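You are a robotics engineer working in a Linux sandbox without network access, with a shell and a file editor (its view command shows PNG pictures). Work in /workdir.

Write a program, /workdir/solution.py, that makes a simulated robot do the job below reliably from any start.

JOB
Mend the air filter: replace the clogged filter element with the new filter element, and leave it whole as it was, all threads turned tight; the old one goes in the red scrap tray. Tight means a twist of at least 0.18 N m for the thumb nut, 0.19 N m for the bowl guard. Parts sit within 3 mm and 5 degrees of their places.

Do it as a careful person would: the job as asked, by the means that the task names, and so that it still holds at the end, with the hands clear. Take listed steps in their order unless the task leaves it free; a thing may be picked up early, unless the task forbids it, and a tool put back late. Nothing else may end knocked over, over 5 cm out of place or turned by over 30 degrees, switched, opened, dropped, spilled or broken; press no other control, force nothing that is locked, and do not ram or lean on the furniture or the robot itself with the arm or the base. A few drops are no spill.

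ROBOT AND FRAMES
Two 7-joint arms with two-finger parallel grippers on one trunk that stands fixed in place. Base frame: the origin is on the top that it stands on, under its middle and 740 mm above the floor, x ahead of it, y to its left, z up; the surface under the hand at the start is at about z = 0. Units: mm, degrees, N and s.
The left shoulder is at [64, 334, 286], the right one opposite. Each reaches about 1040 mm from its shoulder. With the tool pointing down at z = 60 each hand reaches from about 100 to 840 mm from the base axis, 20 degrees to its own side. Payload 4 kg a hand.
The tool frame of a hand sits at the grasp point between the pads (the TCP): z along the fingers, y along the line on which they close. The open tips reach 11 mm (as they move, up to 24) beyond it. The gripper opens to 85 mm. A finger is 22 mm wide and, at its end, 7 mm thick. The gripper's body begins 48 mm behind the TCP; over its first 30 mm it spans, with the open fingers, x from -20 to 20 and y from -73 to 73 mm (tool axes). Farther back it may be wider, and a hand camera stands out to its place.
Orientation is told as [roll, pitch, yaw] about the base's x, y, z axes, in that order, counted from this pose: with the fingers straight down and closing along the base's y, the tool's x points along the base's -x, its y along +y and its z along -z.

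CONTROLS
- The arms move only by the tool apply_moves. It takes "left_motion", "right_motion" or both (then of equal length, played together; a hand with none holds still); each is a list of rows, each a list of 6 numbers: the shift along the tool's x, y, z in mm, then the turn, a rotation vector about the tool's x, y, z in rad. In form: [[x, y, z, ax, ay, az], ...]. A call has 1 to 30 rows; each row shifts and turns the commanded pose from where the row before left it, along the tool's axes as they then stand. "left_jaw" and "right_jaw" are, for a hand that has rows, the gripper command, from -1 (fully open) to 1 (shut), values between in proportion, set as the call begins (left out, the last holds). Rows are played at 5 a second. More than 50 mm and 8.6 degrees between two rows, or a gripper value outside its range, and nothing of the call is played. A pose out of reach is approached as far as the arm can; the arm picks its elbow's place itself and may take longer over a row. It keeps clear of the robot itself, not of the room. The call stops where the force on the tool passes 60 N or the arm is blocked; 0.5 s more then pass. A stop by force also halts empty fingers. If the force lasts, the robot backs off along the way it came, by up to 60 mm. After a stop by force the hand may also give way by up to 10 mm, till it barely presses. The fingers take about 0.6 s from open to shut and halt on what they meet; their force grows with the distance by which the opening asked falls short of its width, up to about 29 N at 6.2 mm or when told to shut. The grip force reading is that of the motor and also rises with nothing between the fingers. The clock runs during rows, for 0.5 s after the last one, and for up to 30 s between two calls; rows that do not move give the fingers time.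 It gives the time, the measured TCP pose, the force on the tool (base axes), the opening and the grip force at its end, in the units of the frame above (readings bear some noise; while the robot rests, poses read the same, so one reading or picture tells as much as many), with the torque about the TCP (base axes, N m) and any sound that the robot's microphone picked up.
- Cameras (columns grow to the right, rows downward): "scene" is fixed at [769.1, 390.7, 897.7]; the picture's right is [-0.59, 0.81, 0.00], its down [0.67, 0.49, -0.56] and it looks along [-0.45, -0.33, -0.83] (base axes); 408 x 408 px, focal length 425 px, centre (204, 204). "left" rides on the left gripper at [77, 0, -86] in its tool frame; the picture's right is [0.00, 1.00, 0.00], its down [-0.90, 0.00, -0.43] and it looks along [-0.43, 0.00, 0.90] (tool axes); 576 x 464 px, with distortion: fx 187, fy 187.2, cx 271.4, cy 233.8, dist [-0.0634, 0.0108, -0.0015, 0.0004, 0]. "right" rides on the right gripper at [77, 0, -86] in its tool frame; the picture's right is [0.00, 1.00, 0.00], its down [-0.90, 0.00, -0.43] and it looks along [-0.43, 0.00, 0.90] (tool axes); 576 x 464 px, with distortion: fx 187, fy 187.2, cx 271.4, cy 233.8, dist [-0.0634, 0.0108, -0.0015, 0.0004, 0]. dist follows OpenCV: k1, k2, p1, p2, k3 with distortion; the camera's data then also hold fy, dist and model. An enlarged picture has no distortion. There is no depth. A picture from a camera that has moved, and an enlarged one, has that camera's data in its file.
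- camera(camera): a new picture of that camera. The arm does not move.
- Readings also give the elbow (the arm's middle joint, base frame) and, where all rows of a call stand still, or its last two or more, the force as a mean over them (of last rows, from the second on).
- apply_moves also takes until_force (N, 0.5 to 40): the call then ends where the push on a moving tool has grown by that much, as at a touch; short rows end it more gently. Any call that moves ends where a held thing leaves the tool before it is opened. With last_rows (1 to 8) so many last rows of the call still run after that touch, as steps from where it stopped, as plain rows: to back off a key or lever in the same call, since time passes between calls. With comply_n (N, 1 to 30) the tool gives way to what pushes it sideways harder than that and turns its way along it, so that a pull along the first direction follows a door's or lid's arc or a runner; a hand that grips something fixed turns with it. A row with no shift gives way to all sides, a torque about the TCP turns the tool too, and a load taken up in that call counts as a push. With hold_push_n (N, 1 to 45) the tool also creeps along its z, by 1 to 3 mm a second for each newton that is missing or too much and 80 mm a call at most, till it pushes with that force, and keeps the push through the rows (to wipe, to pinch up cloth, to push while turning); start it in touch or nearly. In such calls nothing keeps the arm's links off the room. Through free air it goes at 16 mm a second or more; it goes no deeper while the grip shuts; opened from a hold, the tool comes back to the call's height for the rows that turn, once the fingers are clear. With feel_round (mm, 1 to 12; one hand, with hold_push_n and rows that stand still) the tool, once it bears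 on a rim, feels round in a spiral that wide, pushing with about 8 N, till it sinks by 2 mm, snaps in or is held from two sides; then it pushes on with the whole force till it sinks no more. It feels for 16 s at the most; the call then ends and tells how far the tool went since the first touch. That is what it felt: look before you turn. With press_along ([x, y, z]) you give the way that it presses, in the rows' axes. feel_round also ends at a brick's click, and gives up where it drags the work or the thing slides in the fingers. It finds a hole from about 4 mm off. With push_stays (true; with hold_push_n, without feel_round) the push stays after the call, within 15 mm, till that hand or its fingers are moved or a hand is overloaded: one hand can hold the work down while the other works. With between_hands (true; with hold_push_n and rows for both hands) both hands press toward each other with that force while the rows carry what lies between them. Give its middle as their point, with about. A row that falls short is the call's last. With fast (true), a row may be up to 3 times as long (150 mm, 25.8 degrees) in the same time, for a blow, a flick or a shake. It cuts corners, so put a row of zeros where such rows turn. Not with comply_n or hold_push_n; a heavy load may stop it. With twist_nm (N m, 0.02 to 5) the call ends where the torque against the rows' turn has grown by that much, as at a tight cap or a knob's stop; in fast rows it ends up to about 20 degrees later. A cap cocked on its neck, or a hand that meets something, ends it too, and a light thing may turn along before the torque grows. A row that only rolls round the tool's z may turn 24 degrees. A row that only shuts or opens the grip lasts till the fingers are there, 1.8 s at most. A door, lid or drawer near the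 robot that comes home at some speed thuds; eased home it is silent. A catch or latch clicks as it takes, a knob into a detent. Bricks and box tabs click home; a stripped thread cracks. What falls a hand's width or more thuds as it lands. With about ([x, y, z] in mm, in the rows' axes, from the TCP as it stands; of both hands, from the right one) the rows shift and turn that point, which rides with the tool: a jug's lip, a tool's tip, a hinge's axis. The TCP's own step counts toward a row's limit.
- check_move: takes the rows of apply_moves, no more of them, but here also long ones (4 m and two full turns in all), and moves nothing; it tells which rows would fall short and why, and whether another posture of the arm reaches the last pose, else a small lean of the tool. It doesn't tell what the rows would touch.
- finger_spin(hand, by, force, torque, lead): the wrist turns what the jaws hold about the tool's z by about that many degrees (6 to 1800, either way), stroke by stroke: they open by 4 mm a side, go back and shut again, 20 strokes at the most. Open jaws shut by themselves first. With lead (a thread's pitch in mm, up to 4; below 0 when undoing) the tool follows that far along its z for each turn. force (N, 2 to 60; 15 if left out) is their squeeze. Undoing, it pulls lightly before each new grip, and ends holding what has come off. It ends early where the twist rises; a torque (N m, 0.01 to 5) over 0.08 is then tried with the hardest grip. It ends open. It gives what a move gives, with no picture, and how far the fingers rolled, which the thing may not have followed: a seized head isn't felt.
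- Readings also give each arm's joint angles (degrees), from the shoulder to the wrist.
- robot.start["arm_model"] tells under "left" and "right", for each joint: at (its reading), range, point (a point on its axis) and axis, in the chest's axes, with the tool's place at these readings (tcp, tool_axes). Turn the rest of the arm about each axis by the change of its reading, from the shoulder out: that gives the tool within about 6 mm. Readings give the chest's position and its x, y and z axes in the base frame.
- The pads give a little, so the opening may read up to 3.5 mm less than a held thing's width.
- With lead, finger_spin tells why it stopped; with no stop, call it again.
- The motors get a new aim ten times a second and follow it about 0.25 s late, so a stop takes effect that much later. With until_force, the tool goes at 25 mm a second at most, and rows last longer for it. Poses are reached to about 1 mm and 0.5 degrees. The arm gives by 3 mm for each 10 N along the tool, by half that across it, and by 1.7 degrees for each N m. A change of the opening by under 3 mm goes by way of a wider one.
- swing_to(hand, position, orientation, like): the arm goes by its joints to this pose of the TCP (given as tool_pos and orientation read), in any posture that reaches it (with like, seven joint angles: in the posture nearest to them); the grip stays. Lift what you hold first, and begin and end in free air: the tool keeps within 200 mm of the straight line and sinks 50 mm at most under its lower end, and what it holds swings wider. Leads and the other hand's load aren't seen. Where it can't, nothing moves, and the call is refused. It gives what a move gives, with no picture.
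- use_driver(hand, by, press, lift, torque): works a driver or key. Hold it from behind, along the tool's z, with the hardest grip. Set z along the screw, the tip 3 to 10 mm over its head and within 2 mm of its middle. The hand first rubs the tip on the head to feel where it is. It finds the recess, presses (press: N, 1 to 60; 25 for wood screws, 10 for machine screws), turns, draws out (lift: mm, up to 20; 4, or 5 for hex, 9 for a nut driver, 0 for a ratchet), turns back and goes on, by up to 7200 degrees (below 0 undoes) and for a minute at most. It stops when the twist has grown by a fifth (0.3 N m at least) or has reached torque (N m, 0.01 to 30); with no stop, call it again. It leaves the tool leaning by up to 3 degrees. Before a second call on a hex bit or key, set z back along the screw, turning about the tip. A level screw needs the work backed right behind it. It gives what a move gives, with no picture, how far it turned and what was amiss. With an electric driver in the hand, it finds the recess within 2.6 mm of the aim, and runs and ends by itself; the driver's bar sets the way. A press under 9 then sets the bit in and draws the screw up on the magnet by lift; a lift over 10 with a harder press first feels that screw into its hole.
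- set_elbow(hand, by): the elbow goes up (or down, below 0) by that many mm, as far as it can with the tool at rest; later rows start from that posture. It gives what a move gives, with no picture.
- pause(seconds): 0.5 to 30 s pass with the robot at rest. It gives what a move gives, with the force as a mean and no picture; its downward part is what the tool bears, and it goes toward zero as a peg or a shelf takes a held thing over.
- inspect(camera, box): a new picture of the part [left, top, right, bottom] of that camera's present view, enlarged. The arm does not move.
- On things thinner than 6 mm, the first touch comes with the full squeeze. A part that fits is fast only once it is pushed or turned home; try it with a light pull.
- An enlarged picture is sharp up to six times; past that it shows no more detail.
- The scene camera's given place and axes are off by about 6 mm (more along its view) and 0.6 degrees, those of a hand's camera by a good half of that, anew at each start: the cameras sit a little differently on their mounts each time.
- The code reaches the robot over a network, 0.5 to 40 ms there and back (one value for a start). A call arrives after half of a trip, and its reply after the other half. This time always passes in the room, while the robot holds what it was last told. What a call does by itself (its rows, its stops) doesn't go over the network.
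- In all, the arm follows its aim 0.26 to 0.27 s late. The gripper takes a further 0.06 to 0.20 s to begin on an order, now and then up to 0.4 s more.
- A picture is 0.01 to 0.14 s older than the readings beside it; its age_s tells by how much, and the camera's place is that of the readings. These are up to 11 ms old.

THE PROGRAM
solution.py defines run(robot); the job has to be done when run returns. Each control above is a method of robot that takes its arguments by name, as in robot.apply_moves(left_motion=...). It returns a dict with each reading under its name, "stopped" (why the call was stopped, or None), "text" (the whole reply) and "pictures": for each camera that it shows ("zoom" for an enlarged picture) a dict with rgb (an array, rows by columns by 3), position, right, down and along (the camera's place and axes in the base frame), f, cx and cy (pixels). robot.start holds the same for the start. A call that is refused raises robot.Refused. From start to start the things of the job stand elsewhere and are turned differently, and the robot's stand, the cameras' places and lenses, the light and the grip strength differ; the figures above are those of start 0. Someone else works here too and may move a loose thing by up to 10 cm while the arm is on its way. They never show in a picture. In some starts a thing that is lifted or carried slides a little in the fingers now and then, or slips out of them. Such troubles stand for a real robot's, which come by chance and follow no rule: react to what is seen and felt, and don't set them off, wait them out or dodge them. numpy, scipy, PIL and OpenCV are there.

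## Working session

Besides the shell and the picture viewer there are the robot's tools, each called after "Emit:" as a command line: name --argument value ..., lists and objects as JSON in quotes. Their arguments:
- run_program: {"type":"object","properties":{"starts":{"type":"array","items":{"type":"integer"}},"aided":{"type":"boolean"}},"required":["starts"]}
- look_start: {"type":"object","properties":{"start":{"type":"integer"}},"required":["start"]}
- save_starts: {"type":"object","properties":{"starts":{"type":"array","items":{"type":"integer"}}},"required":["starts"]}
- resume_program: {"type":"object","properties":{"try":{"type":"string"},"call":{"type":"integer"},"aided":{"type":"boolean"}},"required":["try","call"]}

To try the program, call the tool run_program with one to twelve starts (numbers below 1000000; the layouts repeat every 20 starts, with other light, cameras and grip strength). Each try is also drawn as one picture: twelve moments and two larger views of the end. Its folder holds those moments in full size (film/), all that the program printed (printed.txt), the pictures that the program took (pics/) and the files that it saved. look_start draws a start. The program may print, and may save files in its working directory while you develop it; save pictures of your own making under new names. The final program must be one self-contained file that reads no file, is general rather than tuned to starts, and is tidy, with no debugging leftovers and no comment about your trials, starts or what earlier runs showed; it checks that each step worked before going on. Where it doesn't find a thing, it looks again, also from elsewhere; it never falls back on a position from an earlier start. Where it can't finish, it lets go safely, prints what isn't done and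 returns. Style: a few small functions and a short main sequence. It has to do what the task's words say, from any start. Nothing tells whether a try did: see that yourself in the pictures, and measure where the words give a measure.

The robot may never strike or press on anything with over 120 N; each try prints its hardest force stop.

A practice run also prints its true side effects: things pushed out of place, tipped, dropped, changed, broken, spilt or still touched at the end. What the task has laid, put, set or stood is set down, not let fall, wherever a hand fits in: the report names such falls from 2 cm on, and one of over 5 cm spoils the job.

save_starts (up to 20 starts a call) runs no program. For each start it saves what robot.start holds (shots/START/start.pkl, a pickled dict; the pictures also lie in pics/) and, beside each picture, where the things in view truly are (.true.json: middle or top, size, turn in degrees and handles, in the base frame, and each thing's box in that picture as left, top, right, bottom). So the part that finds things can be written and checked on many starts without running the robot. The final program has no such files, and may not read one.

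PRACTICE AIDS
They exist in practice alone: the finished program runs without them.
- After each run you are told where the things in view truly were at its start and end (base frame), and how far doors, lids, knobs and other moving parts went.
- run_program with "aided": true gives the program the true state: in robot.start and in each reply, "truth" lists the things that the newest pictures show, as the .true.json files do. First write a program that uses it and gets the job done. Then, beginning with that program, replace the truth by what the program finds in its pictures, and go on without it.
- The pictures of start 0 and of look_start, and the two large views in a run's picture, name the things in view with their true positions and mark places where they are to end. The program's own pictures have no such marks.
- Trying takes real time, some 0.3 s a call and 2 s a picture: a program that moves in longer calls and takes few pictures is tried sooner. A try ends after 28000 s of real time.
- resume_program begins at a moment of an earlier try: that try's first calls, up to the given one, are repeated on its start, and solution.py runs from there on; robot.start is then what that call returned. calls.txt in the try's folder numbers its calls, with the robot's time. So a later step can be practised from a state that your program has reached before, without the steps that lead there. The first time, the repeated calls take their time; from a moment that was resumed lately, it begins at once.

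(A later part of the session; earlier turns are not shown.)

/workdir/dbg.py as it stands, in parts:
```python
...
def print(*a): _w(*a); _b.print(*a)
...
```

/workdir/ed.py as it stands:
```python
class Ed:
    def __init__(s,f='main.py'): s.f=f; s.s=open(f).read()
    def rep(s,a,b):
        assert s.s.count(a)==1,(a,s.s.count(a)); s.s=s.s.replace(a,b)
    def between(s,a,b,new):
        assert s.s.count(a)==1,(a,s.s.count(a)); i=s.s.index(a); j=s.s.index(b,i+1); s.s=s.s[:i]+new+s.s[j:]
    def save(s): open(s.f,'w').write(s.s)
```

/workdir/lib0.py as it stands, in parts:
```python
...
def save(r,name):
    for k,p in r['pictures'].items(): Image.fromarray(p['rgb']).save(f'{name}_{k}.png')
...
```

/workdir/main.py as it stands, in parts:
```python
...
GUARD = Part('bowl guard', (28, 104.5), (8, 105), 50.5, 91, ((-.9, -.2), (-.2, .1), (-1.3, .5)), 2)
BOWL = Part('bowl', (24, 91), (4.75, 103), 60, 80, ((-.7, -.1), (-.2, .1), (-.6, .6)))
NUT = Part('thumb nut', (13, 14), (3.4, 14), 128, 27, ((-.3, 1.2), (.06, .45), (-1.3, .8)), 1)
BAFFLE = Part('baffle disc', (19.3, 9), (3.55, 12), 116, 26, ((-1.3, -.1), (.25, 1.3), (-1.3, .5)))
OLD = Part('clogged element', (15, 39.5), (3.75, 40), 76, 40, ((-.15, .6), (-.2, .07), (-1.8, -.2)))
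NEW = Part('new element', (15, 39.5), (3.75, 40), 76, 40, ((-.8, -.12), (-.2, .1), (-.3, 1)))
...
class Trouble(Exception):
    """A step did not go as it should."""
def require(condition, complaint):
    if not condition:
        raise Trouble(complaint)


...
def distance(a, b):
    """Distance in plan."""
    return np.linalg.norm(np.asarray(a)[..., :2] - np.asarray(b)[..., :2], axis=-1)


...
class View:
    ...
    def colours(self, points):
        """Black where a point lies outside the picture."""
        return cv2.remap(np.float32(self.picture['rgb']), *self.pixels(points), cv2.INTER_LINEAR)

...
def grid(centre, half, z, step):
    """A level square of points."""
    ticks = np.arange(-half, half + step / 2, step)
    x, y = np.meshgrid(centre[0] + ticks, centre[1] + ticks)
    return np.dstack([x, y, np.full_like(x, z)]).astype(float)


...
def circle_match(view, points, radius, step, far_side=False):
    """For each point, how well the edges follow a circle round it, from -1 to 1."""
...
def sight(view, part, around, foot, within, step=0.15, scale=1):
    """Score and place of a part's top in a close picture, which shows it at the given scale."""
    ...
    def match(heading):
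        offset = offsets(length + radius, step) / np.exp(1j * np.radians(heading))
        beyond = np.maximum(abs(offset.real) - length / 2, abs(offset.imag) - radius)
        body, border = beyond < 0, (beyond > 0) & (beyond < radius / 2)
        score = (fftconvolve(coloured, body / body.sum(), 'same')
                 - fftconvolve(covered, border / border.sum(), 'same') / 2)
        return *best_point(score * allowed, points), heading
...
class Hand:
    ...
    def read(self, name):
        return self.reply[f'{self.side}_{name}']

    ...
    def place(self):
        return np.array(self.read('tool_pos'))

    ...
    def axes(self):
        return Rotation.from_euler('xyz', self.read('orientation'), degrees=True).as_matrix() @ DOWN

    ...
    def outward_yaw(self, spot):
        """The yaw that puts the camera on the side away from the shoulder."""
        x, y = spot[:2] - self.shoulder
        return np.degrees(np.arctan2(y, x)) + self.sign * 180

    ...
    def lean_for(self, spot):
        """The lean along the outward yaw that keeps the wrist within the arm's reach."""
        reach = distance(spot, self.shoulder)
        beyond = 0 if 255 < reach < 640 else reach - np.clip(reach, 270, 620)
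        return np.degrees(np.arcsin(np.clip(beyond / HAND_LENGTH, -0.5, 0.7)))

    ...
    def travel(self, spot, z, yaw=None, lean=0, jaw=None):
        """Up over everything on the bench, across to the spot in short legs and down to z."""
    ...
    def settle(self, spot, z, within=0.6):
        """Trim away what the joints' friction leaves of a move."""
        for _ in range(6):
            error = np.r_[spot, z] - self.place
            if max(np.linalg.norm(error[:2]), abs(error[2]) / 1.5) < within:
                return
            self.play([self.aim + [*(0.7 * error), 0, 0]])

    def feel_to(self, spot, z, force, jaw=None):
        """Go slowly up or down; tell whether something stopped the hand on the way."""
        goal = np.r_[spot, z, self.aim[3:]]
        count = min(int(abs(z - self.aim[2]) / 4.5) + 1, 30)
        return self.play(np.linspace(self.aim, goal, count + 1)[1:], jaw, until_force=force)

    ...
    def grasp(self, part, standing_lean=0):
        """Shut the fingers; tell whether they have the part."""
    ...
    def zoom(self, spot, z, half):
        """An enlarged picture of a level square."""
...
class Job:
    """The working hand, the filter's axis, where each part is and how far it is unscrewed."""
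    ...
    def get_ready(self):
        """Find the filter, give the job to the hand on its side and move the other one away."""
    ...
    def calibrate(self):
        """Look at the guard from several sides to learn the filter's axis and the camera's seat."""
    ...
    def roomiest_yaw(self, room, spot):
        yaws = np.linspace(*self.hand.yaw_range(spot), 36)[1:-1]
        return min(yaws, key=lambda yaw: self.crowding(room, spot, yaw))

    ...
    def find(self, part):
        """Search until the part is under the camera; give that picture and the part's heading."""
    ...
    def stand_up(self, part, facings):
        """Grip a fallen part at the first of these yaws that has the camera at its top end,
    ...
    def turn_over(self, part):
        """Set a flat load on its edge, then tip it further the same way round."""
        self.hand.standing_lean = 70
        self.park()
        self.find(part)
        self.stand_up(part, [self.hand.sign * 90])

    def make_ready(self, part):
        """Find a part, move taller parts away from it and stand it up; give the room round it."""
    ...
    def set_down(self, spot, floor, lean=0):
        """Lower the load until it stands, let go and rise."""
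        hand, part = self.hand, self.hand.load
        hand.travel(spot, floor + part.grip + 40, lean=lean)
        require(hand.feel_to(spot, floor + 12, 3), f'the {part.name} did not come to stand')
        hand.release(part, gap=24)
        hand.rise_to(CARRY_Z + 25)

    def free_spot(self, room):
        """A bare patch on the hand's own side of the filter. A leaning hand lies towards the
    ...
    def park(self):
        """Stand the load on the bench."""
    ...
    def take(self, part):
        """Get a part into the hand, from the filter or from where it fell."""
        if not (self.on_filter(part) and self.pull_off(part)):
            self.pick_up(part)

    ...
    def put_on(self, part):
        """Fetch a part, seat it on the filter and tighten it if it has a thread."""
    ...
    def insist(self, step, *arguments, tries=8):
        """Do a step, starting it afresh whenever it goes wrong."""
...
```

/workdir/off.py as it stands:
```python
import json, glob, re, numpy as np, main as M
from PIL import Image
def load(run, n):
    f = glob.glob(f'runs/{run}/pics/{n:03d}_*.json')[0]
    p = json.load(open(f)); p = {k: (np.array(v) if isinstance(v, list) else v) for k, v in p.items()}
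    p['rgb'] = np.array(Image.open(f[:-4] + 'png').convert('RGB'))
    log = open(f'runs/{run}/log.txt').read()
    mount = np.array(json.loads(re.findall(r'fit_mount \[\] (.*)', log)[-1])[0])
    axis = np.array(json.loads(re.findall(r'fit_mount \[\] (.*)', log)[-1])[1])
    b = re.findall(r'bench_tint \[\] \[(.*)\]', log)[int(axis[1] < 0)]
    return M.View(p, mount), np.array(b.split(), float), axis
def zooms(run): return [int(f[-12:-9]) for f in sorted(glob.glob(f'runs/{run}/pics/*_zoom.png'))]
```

View /workdir/v/b117.png

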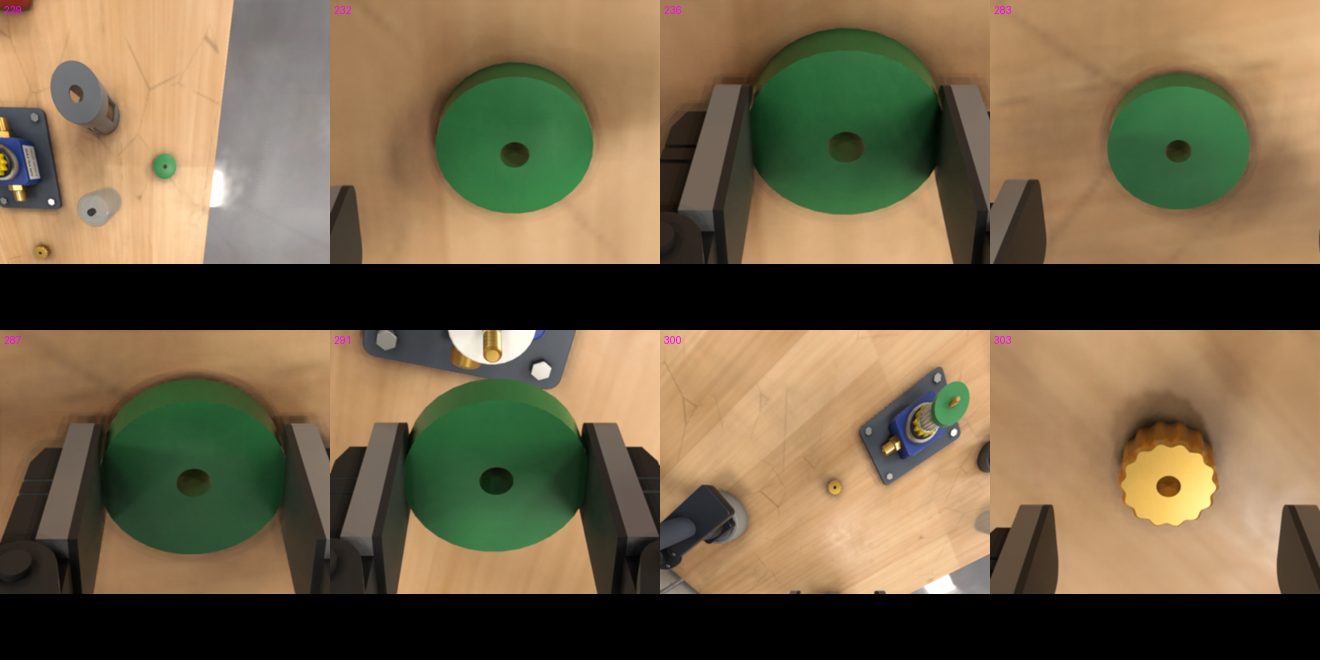

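```bash
cd /workdir; cat > /tmp/inv.py <<'E'
import sys,re,glob,json; sys.path.insert(0,'/workdir')
from off import *
INV=M.BAFFLE._replace(rim=(19.3,12))
for d in sorted(glob.glob('runs/03[169]_*')):
    run=d.split('/')[1]
    L=open(d+'/log.txt').read().split('\n'); k=-1; zs=zooms(run); out=[]
    for i,l in enumerate(L):
        if ' inspect ' in l:
            k+=1
            m=re.match(r"   > sight \['baffle disc'\] (.*)",L[i+1])
            if m and 'load_offset' not in l:
                s,p=json.loads(m[1]); v,b,ax=load(run,zs[k])
                out.append((round(M.sight(v,M.BAFFLE,p,0,12)[0],2),round(M.sight(v,INV,p,0,12)[0],2)))
    print(run,[tuple(map(float,o)) for o in out])
E
python /tmp/inv.py; grep -n "set_down\|stand_up" runs/035_start86/log.txt | cut -c1-200 | sed -n 8,40p; cat drop.py lay2.py
```

```text
031_start82 []
031_start83 [(0.89, 0.68)]
031_start84 [(0.93, 0.69)]
031_start85 [(0.94, 0.71)]
031_start86 []
031_start87 []
031_start88 [(0.93, 0.69), (0.93, 0.69)]
031_start89 [(0.67, 0.91), (0.69, 0.91)]
036_start100 [(0.86, 0.67)]
036_start101 [(0.01, 0.0), (0.85, 0.7)]
036_start102 [(0.92, 0.7)]
036_start103 [(0.87, 0.69)]
036_start104 [(0.92, 0.7)]
036_start105 [(0.9, 0.69)]
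036_start106 [(0.87, 0.7)]
036_start107 [(0.85, 0.68)]
036_start108 [(0.88, 0.7)]
036_start109 [(0.83, 0.7)]
036_start110 [(0.93, 0.71)]
036_start111 [(0.94, 0.69)]
039_start112 [(0.02, 0.02), (0.87, 0.71)]
039_start113 [(0.93, 0.71)]
039_start114 [(0.86, 0.7)]
039_start115 [(0.89, 0.68)]
039_start116 [(0.94, 0.71)]
039_start117 [(0.9, 0.69), (0.66, 0.87)]
039_start118 [(0.93, 0.7)]
039_start119 [(0.89, 0.71)]
039_start120 [(0.93, 0.7)]
039_start121 [(0.89, 0.68)]
039_start122 [(0.93, 0.69)]
039_start123 [(0.91, 0.71)]
90:66 160.4 take_off/park/set_down/rise_to 5 [340.2, 224.8, 214.8] e [0.2, 0.1, -0.2] [-0.1, -0.2, -119.2] j7 -80.9 F [-0.9, 0.4, -0.7] M 0.01 el 704.9 gf 0.0 op 72.3  
151:127 297.7 swing_to turn_over/park/set_down/travel/swing [599.3, 284.7, 217.6] [0.1, 23.2, 89.9] [-8.1, 37.2, 0.3, 75.1, -24.3, 72.9, 106.7] op 27.1 
152:128 299.3 swing_to turn_over/park/set_down/travel/swing [600.0, 285.2, 217.3] [0.0, 46.6, 90.0] [-26.5, 45.9, -15.2, 74.4, -34.9, 77.1, 117.6] op 27.1 
153:129 300.7 swing_to turn_over/park/set_down/travel/swing [600.7, 284.9, 216.4] [0.7, 70.1, 90.6] [-34.1, 58.2, -19.4, 72.2, -46.9, 86.4, 128.0] op 27.1 
154:130 307.2 park/set_down/travel/feel_to 30 [600.0, 284.7, 67.0] e [0.0, 0.0, 0.0] [0.1, 69.9, 90.1] j7 138.9 F [0.1, 0.9, -0.3] M 0.01 el 410.6 gf 38.5 op 27.1  
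155:131 310.2 turn_over/park/set_down/feel_to 13 [599.7, 285.5, 22.8] e [-0.3, 0.8, 10.8] [0.0, 69.9, 90.1] j7 140.9 F [-0.5, 0.6, 0.0] M -0.03 el 374.3 gf 38.7 op 27.1 the force on the tool changed b
156:132 311.6 turn_over/park/set_down/release 1 [599.7, 285.5, 22.8] e [-0.3, 0.8, 0.0] [0.1, 69.9, 90.1] j7 140.9 F [-0.02, -0.18, -0.18] M 0.0 el 374.3 gf 0.1 op 50.3  
157:133 313.5 turn_over/park/set_down/rise_to 7 [600.7, 285.5, 216.0] e [0.7, 0.8, 1.0] [0.1, 69.9, 90.1] j7 127.8 F [0.8, 0.1, 0.7] M 0.04 el 508.8 gf 0.1 op 50.3  
165:139 330.1 swing_to flip/turn_over/stand_up/travel/swing [594.5, 263.6, 214.6] [-0.1, -0.1, 89.9] [10.5, 35.1, 6.1, 74.7, -3.6, 70.3, 85.9] op 50.3 
166:140 337.0 turn_over/stand_up/travel/feel_to 30 [595.0, 263.8, 59.4] e [0.2, 0.1, 1.4] [-0.1, -0.1, 89.9] j7 87.0 F [0.4, -0.1, -0.4] M 0.02 el 574.7 gf 0.1 op 46.6  
167:141 inspect flip/turn_over/stand_up/zoom real 471
169:142 338.8 turn_over/stand_up/travel/rise_to 6 [595.1, 264.1, 216.7] e [0.3, 0.4, 1.7] [-0.2, -0.1, 89.9] j7 86.1 F [-0.7, 0.4, -0.3] M -0.01 el 628.5 gf 0.2 op 46.6  
170:143 339.6 swing_to flip/turn_over/stand_up/travel/swing [595.1, 270.2, 215.3] [-0.1, -0.1, 89.8] [10.0, 35.0, 6.5, 74.7, -3.9, 70.4, 86.8] op 46.6 
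171:144 347.6 turn_over/stand_up/travel/feel_to 30 [594.6, 270.4, 26.2] e [-0.2, -0.3, -0.8] [-0.1, -0.1, 89.9] j7 88.1 F [-0.1, 0.1, -0.1] M 0.03 el 559.6 gf 0.0 op 46.6  
172:145 348.8 flip/turn_over/stand_up/grasp 1 [594.4, 270.4, 26.0] e [-0.4, -0.3, -1.0] [-0.1, -0.1, 89.9] j7 88.1 F [0.1, -0.07, 0.19] M 0.05 el 559.6 gf 39.4 op 26.7  
173:146 350.8 stand_up/park/travel/rise_to 7 [593.8, 271.3, 216.4] e [-1.0, 0.6, -0.6] [-0.1, -0.1, 89.9] j7 86.8 F [-0.4, -0.2, -0.5] M 0.01 el 628.6 gf 39.1 op 26.7  
174:147 356.4 swing_to turn_over/stand_up/park/travel/swing [501.9, 228.0, 217.0] [0.0, 0.2, 179.8] [17.0, 24.1, 6.1, 93.1, -2.8, 62.8, -10.0] op 26.7 
175:148 362.2 swing_to turn_over/stand_up/park/travel/swing [409.2, 184.8, 216.7] [-0.1, 0.2, -90.1] [25.1, 15.3, 3.3, 106.4, -0.8, 58.5, -111.5] op 26.7 
176:149 camera flip/turn_over/stand_up/park/look real 501
177:150 368.2 swing_to turn_over/stand_up/park/travel/swing [504.8, 234.7, 217.2] [-0.1, -0.2, 179.9] [15.0, 24.5, 4.4, 92.3, -1.9, 63.4, -10.1] op 26.7 
178:151 373.8 swing_to turn_over/stand_up/park/travel/swing [600.5, 284.8, 217.2] [0.2, 0.0, 90.0] [7.8, 35.6, 5.7, 73.2, -3.5, 71.5, 88.0] op 26.7 
179:152 375.7 swing_to stand_up/park/set_down/travel/swing [600.1, 285.2, 217.3] [-0.2, 25.0, 89.9] [-9.2, 37.5, 0.0, 75.3, -25.9, 73.0, 108.2] op 26.7 
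180:153 377.3 swing_to stand_up/park/set_down/travel/swing [600.1, 284.6, 217.1] [0.0, 50.0, 90.1] [-28.0, 47.4, -15.9, 74.4, -36.9, 78.2, 119.5] op 26.7 
181:154 383.8 park/set_down/travel/feel_to 30 [598.9, 284.2, 67.6] e [-1.1, -0.5, 0.6] [0.1, 50.0, 90.1] j7 130.4 F [0.3, 0.7, -1.5] M -0.02 el 491.5 gf 38.8 op 26.7  
182:155 386.9 stand_up/park/set_down/feel_to 13 [600.1, 284.4, 23.9] e [0.1, -0.3, 11.9] [0.0, 49.9, 90.1] j7 133.5 F [-0.3, 0.4, 0.8] M 0.01 el 461.9 gf 39.5 op 26.7 the force on the tool changed by 
183:156 388.1 stand_up/park/set_down/release 1 [600.1, 284.4, 23.8] e [0.1, -0.3, -0.1] [0.0, 49.9, 90.1] j7 133.5 F [0.02, -0.05, 0.16] M 0.02 el 461.9 gf 0.1 op 50.3  
184:157 390.1 stand_up/park/set_down/rise_to 7 [600.6, 284.1, 214.4] e [0.6, -0.6, -0.6] [0.0, 49.8, 90.0] j7 119.3 F [0.2, -0.1, 0.2] M 0.01 el 572.0 gf 0.1 op 50.3  
217:185 444.2 swing_to turn_over/park/set_down/travel/swing [599.7, 284.5, 216.4] [0.1, 23.4, 90.1] [-8.7, 37.4, -0.9, 75.1, -23.7, 72.6, 106.2] op 26.6 
218:186 445.8 swing_to turn_over/park/set_down/travel/swing [600.3, 284.6, 217.5] [-0.1, 46.9, 89.8] [-26.6, 46.0, -15.3, 74.5, -35.1, 77.2, 117.9] op 26.6 
219:187 447.2 swing_to turn_over/park/set_down/travel/swing [600.0, 284.5, 216.8] [0.0, 70.1, 90.2] [-34.2, 58.0, -19.4, 72.8, -47.2, 86.0, 128.4] op 26.6 
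220:188 453.7 park/set_down/travel/feel_to 30 [600.2, 284.9, 67.0] e [0.2, 0.2, 0.0] [0.0, 70.0, 90.2] j7 139.0 F [0.4, -0.6, -0.5] M -0.02 el 411.7 gf 39.1 op 26.6  
221:189 456.9 turn_over/park/set_down/feel_to 13 [600.0, 285.5, 21.4] e [0.0, 0.8, 9.4] [-0.1, 70.0, 90.1] j7 141.1 F [0.5, 0.5, 0.9] M -0.01 el 372.2 gf 38.5 op 26.6 the force on the tool changed by 
222:190 457.8 turn_over/park/set_down/release 1 [600.0, 285.5, 21.4] e [0.0, 0.8, 0.0] [-0.1, 70.0, 90.1] j7 141.1 F [0.28, 0.09, 0.17] M -0.03 el 372.2 gf 0.0 op 49.8  


# ---- staging: let the load go at a random point of some carries
_swing, _job_run, _plan = Hand.swing, run, {}
def _staged_swing(self, goal):
    part = self.load
    if part in _plan and not self.standing_lean and distance(goal, self.aim) > 40:
        _plan[part][0] -= 1
        if _plan[part][0] < 0:
            _, share = _plan.pop(part)
            if share: _swing(self, self.aim + share * (np.array(goal) - self.aim))
            print('staged drop of', part.name, 'at', self.place.round())
            self.play([], jaw=2 * part.rim[0] + 6, rest=1)
    _swing(self, goal)
Hand.swing = _staged_swing
def run(robot):
    rng = np.random.default_rng(int(robot.start['pictures']['left']['rgb'].sum()) % 100000)
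    parts = [GUARD, BOWL, NUT, BAFFLE, OLD, NEW]
    for i in rng.choice(6, 3, replace=False):
        _plan[parts[i]] = [int(rng.integers(0, 3 if i < 4 else 1)), max(rng.uniform(-0.25, 1), 0)]
    _job_run(robot)


def topple(job, part, rng):
    hand = job.hand
    job.take(part)
    lookout, height = job.axis + [0, hand.sign * 100], CARRY_Z + part.grip
    hand.travel(lookout, height, np.clip(hand.sign * 270, *hand.yaw_range(lookout)))
    room = job.room(hand.look(), lookout, 360, part)
    hand.standing_lean = 85
    spot = job.free_spot(room)
    hand.travel(spot, height, hand.sign * 90)
    hand.travel(spot, 52, lean=rng.uniform(72, 86))
    hand.release(part, gap=24)
    hand.rise_to(215)
    print('staged', part.name, spot)

def run(robot):
    rng = np.random.default_rng(int(robot.start['pictures']['left']['rgb'].sum()) % 100000)
    job = Job(robot)
    job.get_ready(); job.calibrate()
    try:
        for step, *args in [(job.take_off, GUARD), (job.take_off, BOWL), (topple, job, NUT, rng), (job.put_on, NUT),
                            (topple, job, NUT, rng), (job.take_off, NUT), (job.take_off, BAFFLE), (topple, job, OLD, rng), (job.scrap, OLD)]:
            job.insist(step, *args, tries=3)
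    except Trouble as t: print('FAILED', t)
```

View /workdir/v/drops.png

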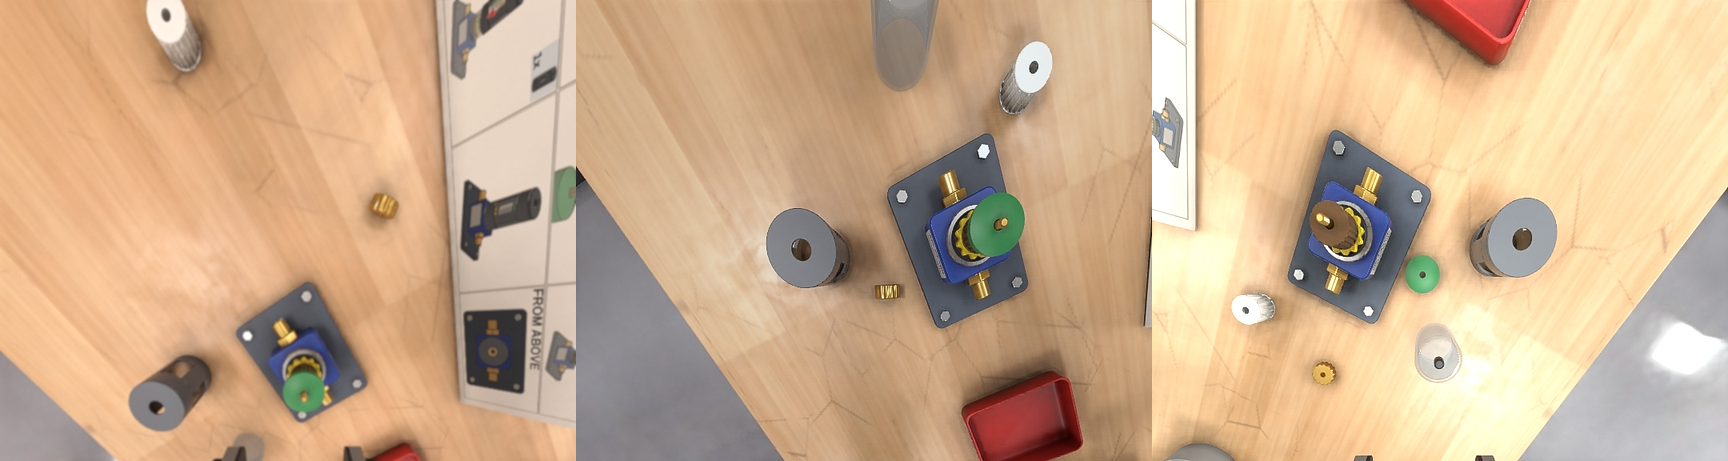

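```bash
cd /workdir; grep -h "sight_end" runs/0[23]*/log.txt | awk '{print $3,$4,$5}' | cut -c1-32 | sort | uniq | tr '\n' ';'; echo; cat > /tmp/ends.py <<'E'
import sys,re,glob; sys.path.insert(0,'/workdir')
from off import *
from PIL import ImageDraw
fs=[]
for d in sorted(glob.glob('runs/02[5-9]_*')+glob.glob('runs/03[0-2]_*')):
    run=d.split('/')[1]
    try: L=open(d+'/log.txt').read().split('\n')
    except: continue
    k=-1; zs=zooms(run)
    for i,l in enumerate(L):
        if ' inspect ' in l:
            k+=1
            if 'sight_end' in L[i+1] and 'element' in L[i+1]: fs.append((f'{d}/pics/{zs[k]:03d}_zoom.png',run+' '+L[i+1].split(']')[1][:6]))
W=Image.new('RGB',(5*260,2*215))
for i,(f,t) in enumerate(fs[:10]):
    im=Image.open(f).convert('RGB'); im.thumbnail((260,260)); ImageDraw.Draw(im).text((4,4),t,fill=(255,0,255)); W.paste(im,(i%5*260,i//5*215))
W.save('v/ends.png'); print(len(fs))
E
python /tmp/ends.py
```

```text
['bowl guard'] 0.046888344612252;['bowl guard'] 0.066071344379948;['bowl guard'] 0.072064603524109;['bowl guard'] 0.075449097388476;['bowl guard'] 0.079775308269881;['bowl guard'] 0.092836821971009;['bowl guard'] 0.098857574052733;['bowl guard'] 0.108404652355143;['bowl guard'] 0.117459835186596;['bowl guard'] 0.360342492834664;['bowl guard'] 0.372476329801314;['bowl guard'] 0.382046432001068;['bowl guard'] 0.491271935903571;['bowl guard'] 0.55554326937195;['bowl guard'] 0.575363929588385;['bowl guard'] 0.584885734083055;['bowl guard'] 0.625034889532406;['bowl guard'] 0.626190977140348;['bowl guard'] 0.633190752745158;['bowl guard'] 0.689156495910733;['bowl guard'] 0.694623590878234;['bowl'] 0.1404496378588903 ;['bowl'] 0.1519499225503733 ;['bowl'] 0.15456008878358846 ;['bowl'] 0.15661025320997965 ;['bowl'] 0.1794409636355158 ;['bowl'] 0.1997131221689044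 ;['bowl'] 0.2186976454607529 ;['bowl'] 0.2509376627298782 ;['bowl'] 0.6878701717383731 ;['bowl'] 0.6964783491441385 ;['bowl'] 0.698256356536211 ;['bowl'] 0.705247615307554 ;['bowl'] 0.7132809344860216 ;['bowl'] 0.7179728610328381 ;['bowl'] 0.7254221275608604 ;['bowl'] 0.7270973900268616 ;['bowl'] 0.7398154708774691 ;['bowl'] 0.747355073105574 ;['bowl'] 0.7711230459187995 ;['clogged element'] 0.5177786458;['new element'] 0.70467145552379;['new element'] 0.72245188172081;['new element'] 0.73139058496449;['new element'] 0.74399044497687;['new element'] 0.75086886707059;['new element'] 0.76761216215499;['new element'] 0.78802775598199;['new element'] 0.78840447114600;['new element'] 0.79066087246006;['new element'] 0.79180266434750;['new element'] 0.79274230422737;['new element'] 0.82111652219685;['thumb nut'] 0.0237851641113556;['thumb nut'] 0.2664509807256365;['thumb nut'] 0.2675019226469835;['thumb nut'] 0.2709734967005507;['thumb nut'] 0.2713749950856557;['thumb nut'] 0.2769591223878092;['thumb nut'] 0.2794222950189328;['thumb nut'] 0.2842457413202056;['thumb nut'] 0.2843926357782292;['thumb nut'] 0.4859559809932228;['thumb nut'] 0.7287687349651601;['thumb nut'] 0.7355594762312858;['thumb nut'] 0.7495800640464507;['thumb nut'] 0.768987520643434;['thumb nut'] 0.7806816728279884;['thumb nut'] 0.8032804958078001;['thumb nut'] 0.8115739697957259;['thumb nut'] 0.8120764860631406;['thumb nut'] 0.8160262036464576;
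13
```

View /workdir/v/ends.png

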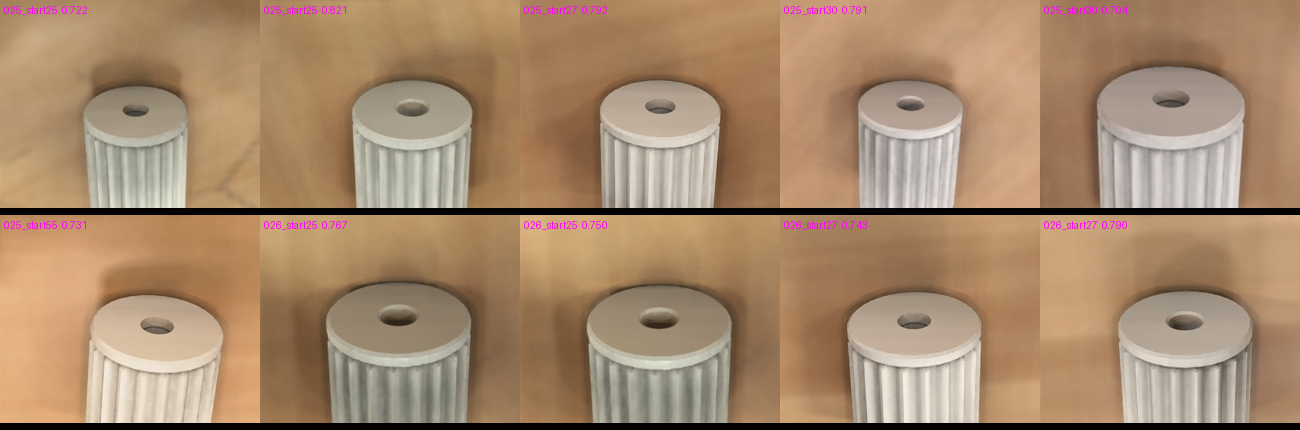

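```bash
cd /workdir; cat > /tmp/ends2.py <<'E'
import sys,re,glob,json; sys.path.insert(0,'/workdir')
from off import *
import cv2
tiles=[]
for d in sorted(glob.glob('runs/02[56]_*'))+sorted(glob.glob('runs/036_*'))[:5]:
    run=d.split('/')[1]
    L=open(d+'/log.txt').read().split('\n'); k=-1; zs=zooms(run); last=''
    for i,l in enumerate(L):
        if ' inspect ' in l:
            k+=1
            if 'sight_end' in L[i+1] and 'element' in L[i+1]: last=L[i+1].split(']')[1][:6]
            m=re.match(r"   > sight \['new element'\] (.*)",L[i+1])
            if m and 'load_offset' not in l:
                s,p=json.loads(m[1]); v,b,ax=load(run,zs[k])
                if s<.4: continue
                g=M.grid(p,8,40,0.1)
                prof=[(M.circle_match(v,M.grid(p,9,40,.15),r,.15)*(M.distance(M.grid(p,9,40,.15),p)<1)).max() for r in (3.5,3.75,4,4.25,4.5,4.75,5)]
                print(len(tiles),run,last,np.round(prof,2))
                im=np.uint8(v.colours(g)).copy(); cv2.putText(im,f'{len(tiles)} {last}',(2,12),0,.45,(255,0,255),1); tiles.append(im)
while len(tiles)%8: tiles.append(tiles[0]*0)
cv2.imwrite('v/ends2.png',np.vstack([np.hstack(tiles[i:i+8]) for i in range(0,len(tiles),8)])[...,::-1])
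E
python /tmp/ends2.py
```

```text
0 025_start25  [0.84 0.95 0.79 0.42 0.34 0.25 0.13]
1 025_start27  [0.72 0.95 0.85 0.43 0.33 0.26 0.15]
2 025_start30  [0.87 0.97 0.87 0.46 0.36 0.28 0.18]
3 025_start30  0.704 [0.89 0.97 0.89 0.47 0.36 0.29 0.19]
4 025_start55  [0.89 0.96 0.7  0.39 0.32 0.23 0.1 ]
5 026_start25  [0.86 0.95 0.75 0.41 0.32 0.24 0.13]
6 026_start27  [0.74 0.96 0.84 0.43 0.34 0.26 0.15]
7 026_start27  0.790 [0.75 0.96 0.88 0.77 0.67 0.41 0.31]
8 026_start30  [0.89 0.97 0.87 0.46 0.35 0.27 0.17]
9 026_start30  0.788 [0.89 0.97 0.86 0.46 0.35 0.28 0.18]
10 026_start55  [0.88 0.96 0.68 0.39 0.31 0.22 0.1 ]
11 036_start100  [0.7  0.94 0.76 0.4  0.31 0.25 0.14]
12 036_start101  [0.71 0.92 0.76 0.41 0.32 0.25 0.14]
13 036_start102  [0.79 0.94 0.77 0.43 0.34 0.26 0.16]
14 036_start102  [0.92 0.98 0.82 0.44 0.35 0.27 0.16]
15 036_start103  [0.8  0.96 0.82 0.42 0.33 0.25 0.14]
16 036_start104  [0.93 0.97 0.8  0.42 0.33 0.25 0.13]
```

View /workdir/v/ends2.png

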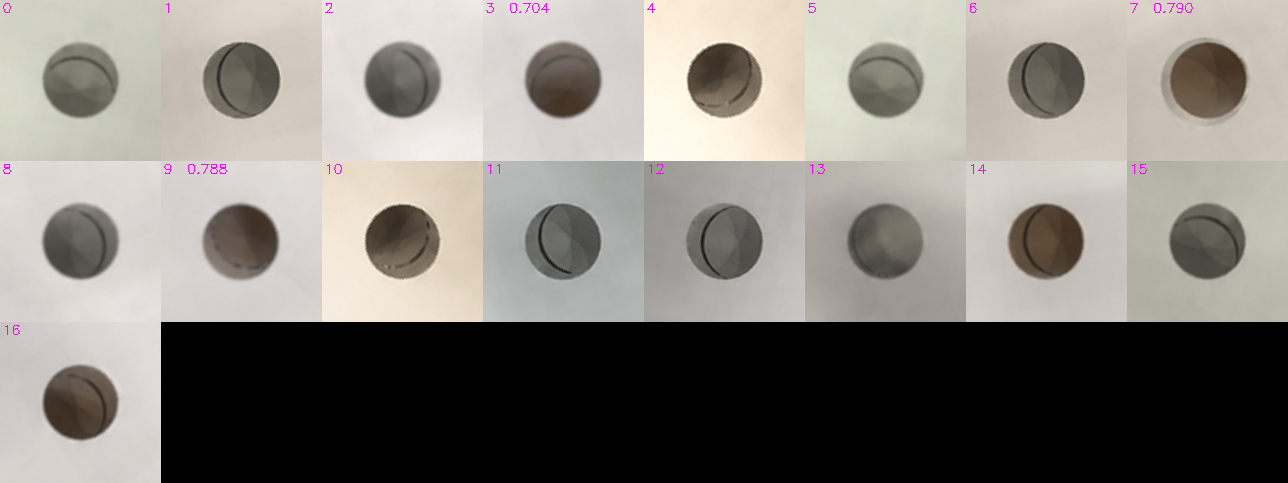

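```bash
cd /workdir; cat > /tmp/ends3.py <<'E'
import sys,re,glob,json; sys.path.insert(0,'/workdir')
from off import *
import cv2
tiles=[]
for part,ds in ((M.NUT,sorted(glob.glob('runs/035_*'))+['runs/032_start90']),(M.BAFFLE,['runs/039_start117','runs/031_start89','runs/039_start118'])):
  for d in ds:
    run=d.split('/')[1]
    L=open(d+'/log.txt').read().split('\n'); k=-1; zs=zooms(run)
    for i,l in enumerate(L):
        if ' inspect ' in l:
            k+=1
            m=re.match(r"   > sight \['%s'\] (.*)"%part.name,L[i+1])
            if m and 'load_offset' not in l:
                s,p=json.loads(m[1]); v,b,ax=load(run,zs[k]); z=part.core[1]
                if s<.4: continue
                g=M.grid(p,8,z,0.1); G=M.grid(p,9,z,.15)
                prof=[(M.circle_match(v,G,r,.15)*(M.distance(G,p)<1)).max() for r in part.core[0]+np.array([-.25,0,.25,.5,.65,.8,1,1.25])]
                print(len(tiles),run,part.name,np.round(prof,2))
                im=np.uint8(v.colours(g)).copy(); cv2.putText(im,f'{len(tiles)}',(2,12),0,.45,(255,0,255),1); tiles.append(im)
while len(tiles)%9: tiles.append(tiles[0]*0)
cv2.imwrite('v/ends3.png',np.vstack([np.hstack(tiles[i:i+9]) for i in range(0,len(tiles),9)])[...,::-1])
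E
python /tmp/ends3.py
```

```text
0 035_start86 thumb nut [0.95 0.97 0.72 0.39 0.34 0.3  0.23 0.12]
1 035_start86 thumb nut [0.87 0.94 0.62 0.37 0.33 0.29 0.21 0.09]
2 035_start87 thumb nut [0.86 0.95 0.62 0.36 0.31 0.28 0.2  0.08]
3 035_start87 thumb nut [0.84 0.95 0.65 0.38 0.33 0.29 0.21 0.1 ]
4 035_start88 thumb nut [0.91 0.96 0.66 0.39 0.35 0.3  0.22 0.1 ]
5 035_start88 thumb nut [0.95 0.97 0.73 0.39 0.34 0.3  0.23 0.12]
6 035_start88 thumb nut [0.79 0.93 0.64 0.37 0.32 0.28 0.21 0.1 ]
7 035_start89 thumb nut [0.84 0.97 0.76 0.4  0.34 0.3  0.24 0.13]
8 035_start89 thumb nut [0.82 0.96 0.71 0.39 0.34 0.3  0.24 0.13]
9 032_start90 thumb nut [0.92 0.94 0.58 0.36 0.32 0.28 0.2  0.09]
10 032_start90 thumb nut [0.94 0.95 0.64 0.38 0.33 0.29 0.21 0.09]
11 032_start90 thumb nut [0.93 0.95 0.63 0.38 0.33 0.29 0.21 0.09]
12 039_start117 baffle disc [0.86 0.93 0.78 0.42 0.36 0.31 0.26 0.16]
13 039_start117 baffle disc [0.84 0.91 0.75 0.41 0.35 0.31 0.25 0.15]
14 031_start89 baffle disc [0.79 0.93 0.73 0.41 0.35 0.31 0.25 0.14]
15 031_start89 baffle disc [0.79 0.95 0.77 0.41 0.35 0.31 0.24 0.13]
16 039_start118 baffle disc [0.9  0.96 0.78 0.42 0.36 0.32 0.25 0.14]
```

View /workdir/v/ends3.png

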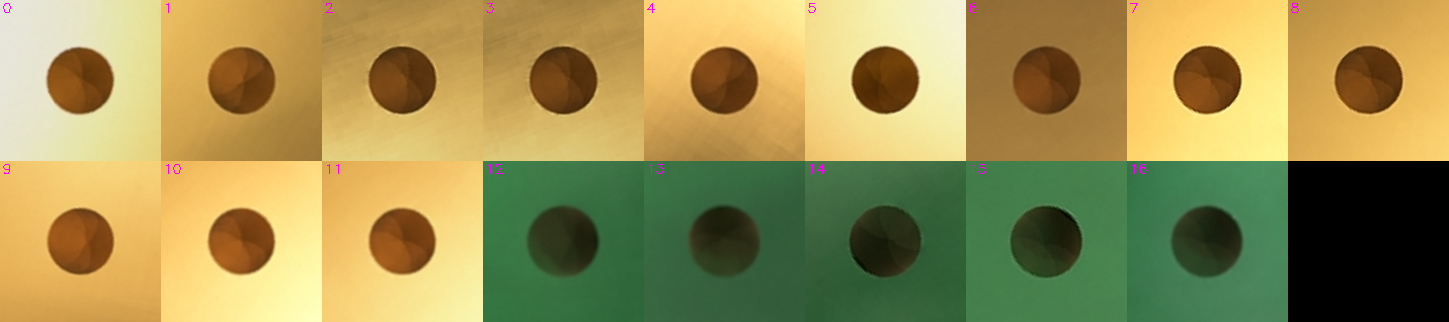

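```bash
cd /workdir; cp main.py old/main_v7.py; python - <<'E'
from ed import Ed
e=Ed()
e.rep('''def sight_end(view, part, end, along, step=0.2):
''','''def is_upturned(view, part, spot, step=0.15):
    """Whether an underside shows: the baffle's is flat, the element's has a chamfered hole."""
    if part is BAFFLE:
        flat = part._replace(rim=(part.rim[0], part.core[1]))
        return sight(view, flat, spot, 0, 3)[0] > sight(view, part, spot, 0, 3)[0]
    face = grid(spot, 9, part.core[1], step)
    chamfer = circle_match(view, face, CHAMFER_RADIUS, step) * (distance(face, spot) < 1)
    return part is NEW and chamfer.max() > 0.55


def sight_end(view, part, end, along, step=0.2):
''')
e.rep("THREAD_LENGTH = 6\n","THREAD_LENGTH, CHAMFER_RADIUS = 6, 4.4\n")
e.between("    def turn_over(self, part):","    def make_ready(",'''    def turn_over(self, part):
        """Grip the load afresh leaning back, then tip it forward till it falls over.
        If it stays on its side, tip it further the same way round."""
        hand, back = self.hand, -40
        self.park(leaning=True)
        hand.travel(self.places[part], part.core[1] + 45, hand.sign * 270, back)
        self.close_on(part, back)
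        hand.standing_lean = 70
        self.park()
        _, heading = self.find(part)
        if heading is not None:
            self.stand_up(part, [heading - 90 + hand.sign * 90])

''')
e.between("    def pick_up(self, part):","    def set_down(",'''    def close_on(self, part, lean):
        """Go down to a part and grip it; give how far it sits from the TCP along the tool's x."""
        hand, spot = self.hand, self.places[part]
        aim, z = spot - 10 * hand.aim_axes[:2, 2], part.grip + min(abs(lean) / 10, 2)
        require(not hand.feel_to(aim, z + 1, 6), f'the way to the {part.name} is barred')
        hand.settle(aim, z)
        offset = (spot - hand.place[:2]) @ hand.axes[:2, 0]
        require(hand.grasp(part, lean), f'the fingers missed the {part.name}')
        return offset

    def pick_up(self, part):
        """Take a part from the bench, top up and with the hand upright; give its offset."""
        hand, room = self.hand, self.make_ready(part)
        spot = self.places[part]
        lean = hand.lean_for(spot)
        yaw = hand.outward_yaw(spot) if lean else self.roomiest_yaw(room, spot)
        hand.travel(spot, part.core[1] + 45, yaw, lean, jaw=2 * part.rim[0] + 26)
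        view = hand.zoom(spot, part.core[1], part.rim[0] + 15)
        score, spot = sight(view, part, spot, 0, within=12)
        require(score > 0.35, f'the {part.name} is no longer where it was')
        self.places[part] = spot
        offset = self.close_on(part, lean)
        if lean:
            self.park()
            return self.pick_up(part)
        if is_upturned(view, part, spot):
            self.turn_over(part)
            raise Trouble(f'the {part.name} lay upside down and was turned over')
        return offset

''')
e.rep("    def free_spot(self, room):","    def free_spot(self, room, leaning):")
e.rep('''        if hand.standing_lean:
            gaps[reach''','''        if leaning:
            gaps[reach''')
e.rep('''    def park(self):
        """Stand the load on the bench."""''','''    def park(self, leaning=False):
        """Stand the load on the bench; if asked, where a leaning hand can get at it."""''')
e.rep("spot = self.free_spot(room)","spot = self.free_spot(room, leaning or lean)")
e.save()
E
sed -i 's/job.free_spot(room)/job.free_spot(room, True)/' lay*.py
cat > lay4.py <<'E'


def tilt(job, part):
    name = {'new element': 'new filter element'}.get(part.name, part.name)
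    return [t.get('tilt') for t in job.robot.camera(camera=job.hand.side).get('truth', []) if t['name'] == name]

def flip(job, part):
    job.take(part)
    job.turn_over(part)
    print('flipped', part.name, tilt(job, part))

def fit(job, part):
    job.put_on(part)
    print('fitted', part.name, tilt(job, part))

def run(robot):
    job = Job(robot); job.robot = robot
    job.get_ready(); job.calibrate()
    try:
        for step, *args in [(job.take_off, GUARD), (job.take_off, BOWL), (flip, job, NUT), (flip, job, BAFFLE), (job.scrap, OLD), (flip, job, NEW),
                            (fit, job, NEW), (fit, job, BAFFLE), (fit, job, NUT)]:
            job.insist(step, *args, tries=4)
        print('done')
    except Trouble as t: print('FAILED', t)
E
awk 'length>100' main.py; cat main.py lay4.py dbg.py > solution.py
cat > /tmp/fp.py <<'E'
import sys,re,glob,json; sys.path.insert(0,'/workdir')
from off import *
out=[]
for d in sorted(glob.glob('runs/02[5-9]_*')+glob.glob('runs/03*')):
    run=d.split('/')[1]
    try: L=open(d+'/log.txt').read().split('\n')
    except: continue
    k=-1; zs=zooms(run)
    for i,l in enumerate(L):
        if ' inspect ' in l:
            k+=1
            m=re.match(r"   > sight \['new element'\] (.*)",L[i+1])
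            if m and 'load_offset' not in l:
                s,p=json.loads(m[1])
                if s<.4: continue
                try: v,b,ax=load(run,zs[k])
                except: continue
                G=M.grid(p,9,40,.15)
                out.append((round(float((M.circle_match(v,G,4.4,.15)*(M.distance(G,p)<1)).max()),2),run))
print(len(out),sorted(out)[::-1][:12])
E
python /tmp/fp.py
```

```text
63 [(0.75, '026_start27'), (0.39, '025_start30'), (0.39, '025_start30'), (0.38, '039_start119'), (0.38, '039_start119'), (0.38, '036_start102'), (0.38, '027_start78'), (0.38, '027_start76'), (0.38, '026_start30'), (0.38, '026_start30'), (0.37, '039_start117'), (0.37, '039_start113')]
```

Emit:
run_program --starts '[117,106,102,109]' --aided true

```text
start 117: the program ran to its end; ended at 882 s after 334 calls; force stops 0; side effects: none; picture: runs/040_start117/film.png
truly, at the start (base frame, mm): new filter element middle [312.0, 10.0, 20.0], turned 176.0 degrees; clear filter bowl middle [390.0, -85.0, 112.0], turned 0.0 degrees; bowl guard middle [390.0, -85.0, 103.0], turned 0.0 degrees; clogged filter element middle [390.0, -85.0, 96.0], turned 0.0 degrees; scrap top [625.0, -85.0, 4.0], turned 0.0 degrees; air filter leaflet middle [527.0, 242.0, 133.0], turned 7.0 degrees
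truly, at the end (base frame, mm): swirl ring middle [390.0, -85.0, 71.0], turned 0.0 degrees; new filter element middle [681.0, -325.0, 20.0], turned -121.0 degrees; baffle disc middle [553.0, -326.0, 6.0], turned -102.0 degrees; clear filter bowl middle [330.0, -225.0, 52.0], turned 31.0 degrees; thumb nut middle [602.0, -246.0, 7.0], turned -51.0 degrees; bowl guard middle [450.0, -225.0, 52.0], turned 171.0 degrees; clogged filter element middle [625.0, -82.0, 24.0], turned 24.0 degrees; scrap top [625.0, -85.0, 4.0], turned 0.0 degrees; red scrap tray middle [625.0, -85.0, 18.0], turned 0.0 degrees; air filter leaflet middle [527.0, 242.0, 133.0], turned 7.0 degrees
flipped thumb nut [180]
flipped baffle disc [180]
Trouble: it found no way there; nothing moved.
Trouble: the new element slipped out of the fingers.
Trouble: it found no way there; nothing moved.
Trouble: it found no way there; nothing moved.
FAILED it found no way there; nothing moved

start 106: the program ran to its end; ended at 804 s after 327 calls; force stops 0; side effects: none; picture: runs/040_start106/film.png
truly, at the start (base frame, mm): swirl ring middle [410.0, 85.0, 71.0], turned 180.0 degrees; new filter element middle [630.0, 171.0, 20.0], turned -171.0 degrees; clear filter bowl middle [410.0, 85.0, 112.0], turned 180.0 degrees; bowl guard middle [410.0, 85.0, 103.0], turned 180.0 degrees; clogged filter element middle [410.0, 85.0, 96.0], turned 180.0 degrees; scrap top [175.0, 85.0, 4.0], turned 180.0 degrees; air filter leaflet middle [436.0, -215.0, 133.0], turned 164.0 degrees
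truly, at the end (base frame, mm): swirl ring middle [410.0, 85.0, 71.0], turned 180.0 degrees; new filter element middle [680.0, 344.0, 20.0], turned 143.0 degrees; baffle disc middle [563.0, 334.0, 6.0], turned -103.0 degrees; clear filter bowl middle [349.0, 224.0, 52.0], turned -157.0 degrees; thumb nut middle [621.0, 286.0, 7.0], turned 4.0 degrees; bowl guard middle [480.0, 226.0, 52.0], turned -165.0 degrees; clogged filter element middle [176.0, 86.0, 24.0], turned 114.0 degrees; scrap top [175.0, 85.0, 4.0], turned 180.0 degrees; air filter leaflet middle [436.0, -215.0, 133.0], turned 164.0 degrees
flipped thumb nut [180]
flipped baffle disc [180]
Trouble: it found no way there; nothing moved.
Trouble: it found no way there; nothing moved.
Trouble: it found no way there; nothing moved.
Trouble: it found no way there; nothing moved.
FAILED it found no way there; nothing moved

start 102: the program ran to its end; ended at 832 s after 337 calls; force stops 0; side effects: none; picture: runs/040_start102/film.png
truly, at the start (base frame, mm): swirl ring middle [460.0, 85.0, 71.0], turned 180.0 degrees; new filter element middle [753.0, 27.0, 20.0], turned -36.0 degrees; clear filter bowl middle [460.0, 85.0, 112.0], turned 180.0 degrees; bowl guard middle [460.0, 85.0, 103.0], turned 180.0 degrees; clogged filter element middle [460.0, 85.0, 96.0], turned 180.0 degrees; scrap top [225.0, 85.0, 4.0], turned 180.0 degrees; air filter leaflet middle [471.0, -215.0, 133.0], turned 164.0 degrees; red scrap tray middle [225.0, 85.0, 18.0], turned 180.0 degrees
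truly, at the end (base frame, mm): swirl ring middle [460.0, 85.0, 71.0], turned -180.0 degrees; new filter element middle [681.0, 345.0, 20.0], turned -81.0 degrees; baffle disc middle [590.0, 317.0, 6.0], turned -106.0 degrees; clear filter bowl middle [389.0, 225.0, 52.0], turned -170.0 degrees; thumb nut middle [670.0, 239.0, 7.0], turned -105.0 degrees; bowl guard middle [520.0, 225.0, 52.0], turned -115.0 degrees; clogged filter element middle [226.0, 86.0, 24.0], turned 123.0 degrees; scrap top [225.0, 85.0, 4.0], turned 180.0 degrees; air filter leaflet middle [471.0, -215.0, 133.0], turned 164.0 degrees
flipped thumb nut [180]
flipped baffle disc [180]
Trouble: it found no way there; nothing moved.
Trouble: it found no way there; nothing moved.
Trouble: it found no way there; nothing moved.
Trouble: it found no way there; nothing moved.
FAILED it found no way there; nothing moved

start 109: the program ran to its end; ended at 826 s after 318 calls; force stops 0; side effects: none; picture: runs/040_start109/film.png
truly, at the start (base frame, mm): swirl ring middle [390.0, -85.0, 71.0], turned 0.0 degrees; new filter element middle [346.0, -211.0, 20.0], turned 102.0 degrees; clear filter bowl middle [390.0, -85.0, 112.0], turned 0.0 degrees; bowl guard middle [390.0, -85.0, 103.0], turned 0.0 degrees; clogged filter element middle [390.0, -85.0, 96.0], turned 0.0 degrees; scrap top [625.0, -85.0, 4.0], turned 0.0 degrees; air filter leaflet middle [475.0, 122.0, 133.0], turned 1.0 degrees; red scrap tray middle [625.0, -85.0, 18.0], turned 0.0 degrees
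truly, at the end (base frame, mm): new filter element middle [680.0, -325.0, 20.0], turned -95.0 degrees; baffle disc middle [556.0, -315.0, 6.0], turned -76.0 degrees; clear filter bowl middle [229.0, -95.0, 52.0], turned -121.0 degrees; thumb nut middle [609.0, -236.0, 7.0], turned -149.0 degrees; bowl guard middle [449.0, -224.0, 52.0], turned -170.0 degrees; clogged filter element middle [626.0, -84.0, 24.0], turned 23.0 degrees; scrap top [625.0, -85.0, 4.0], turned 0.0 degrees; red scrap tray middle [625.0, -85.0, 18.0], turned 0.0 degrees; air filter leaflet middle [475.0, 122.0, 133.0], turned 1.0 degrees
flipped thumb nut [180]
flipped baffle disc [180]
Trouble: it found no way there; nothing moved.
Trouble: it found no way there; nothing moved.
Trouble: it found no way there; nothing moved.
Trouble: it found no way there; nothing moved.
FAILED it found no way there; nothing moved
```

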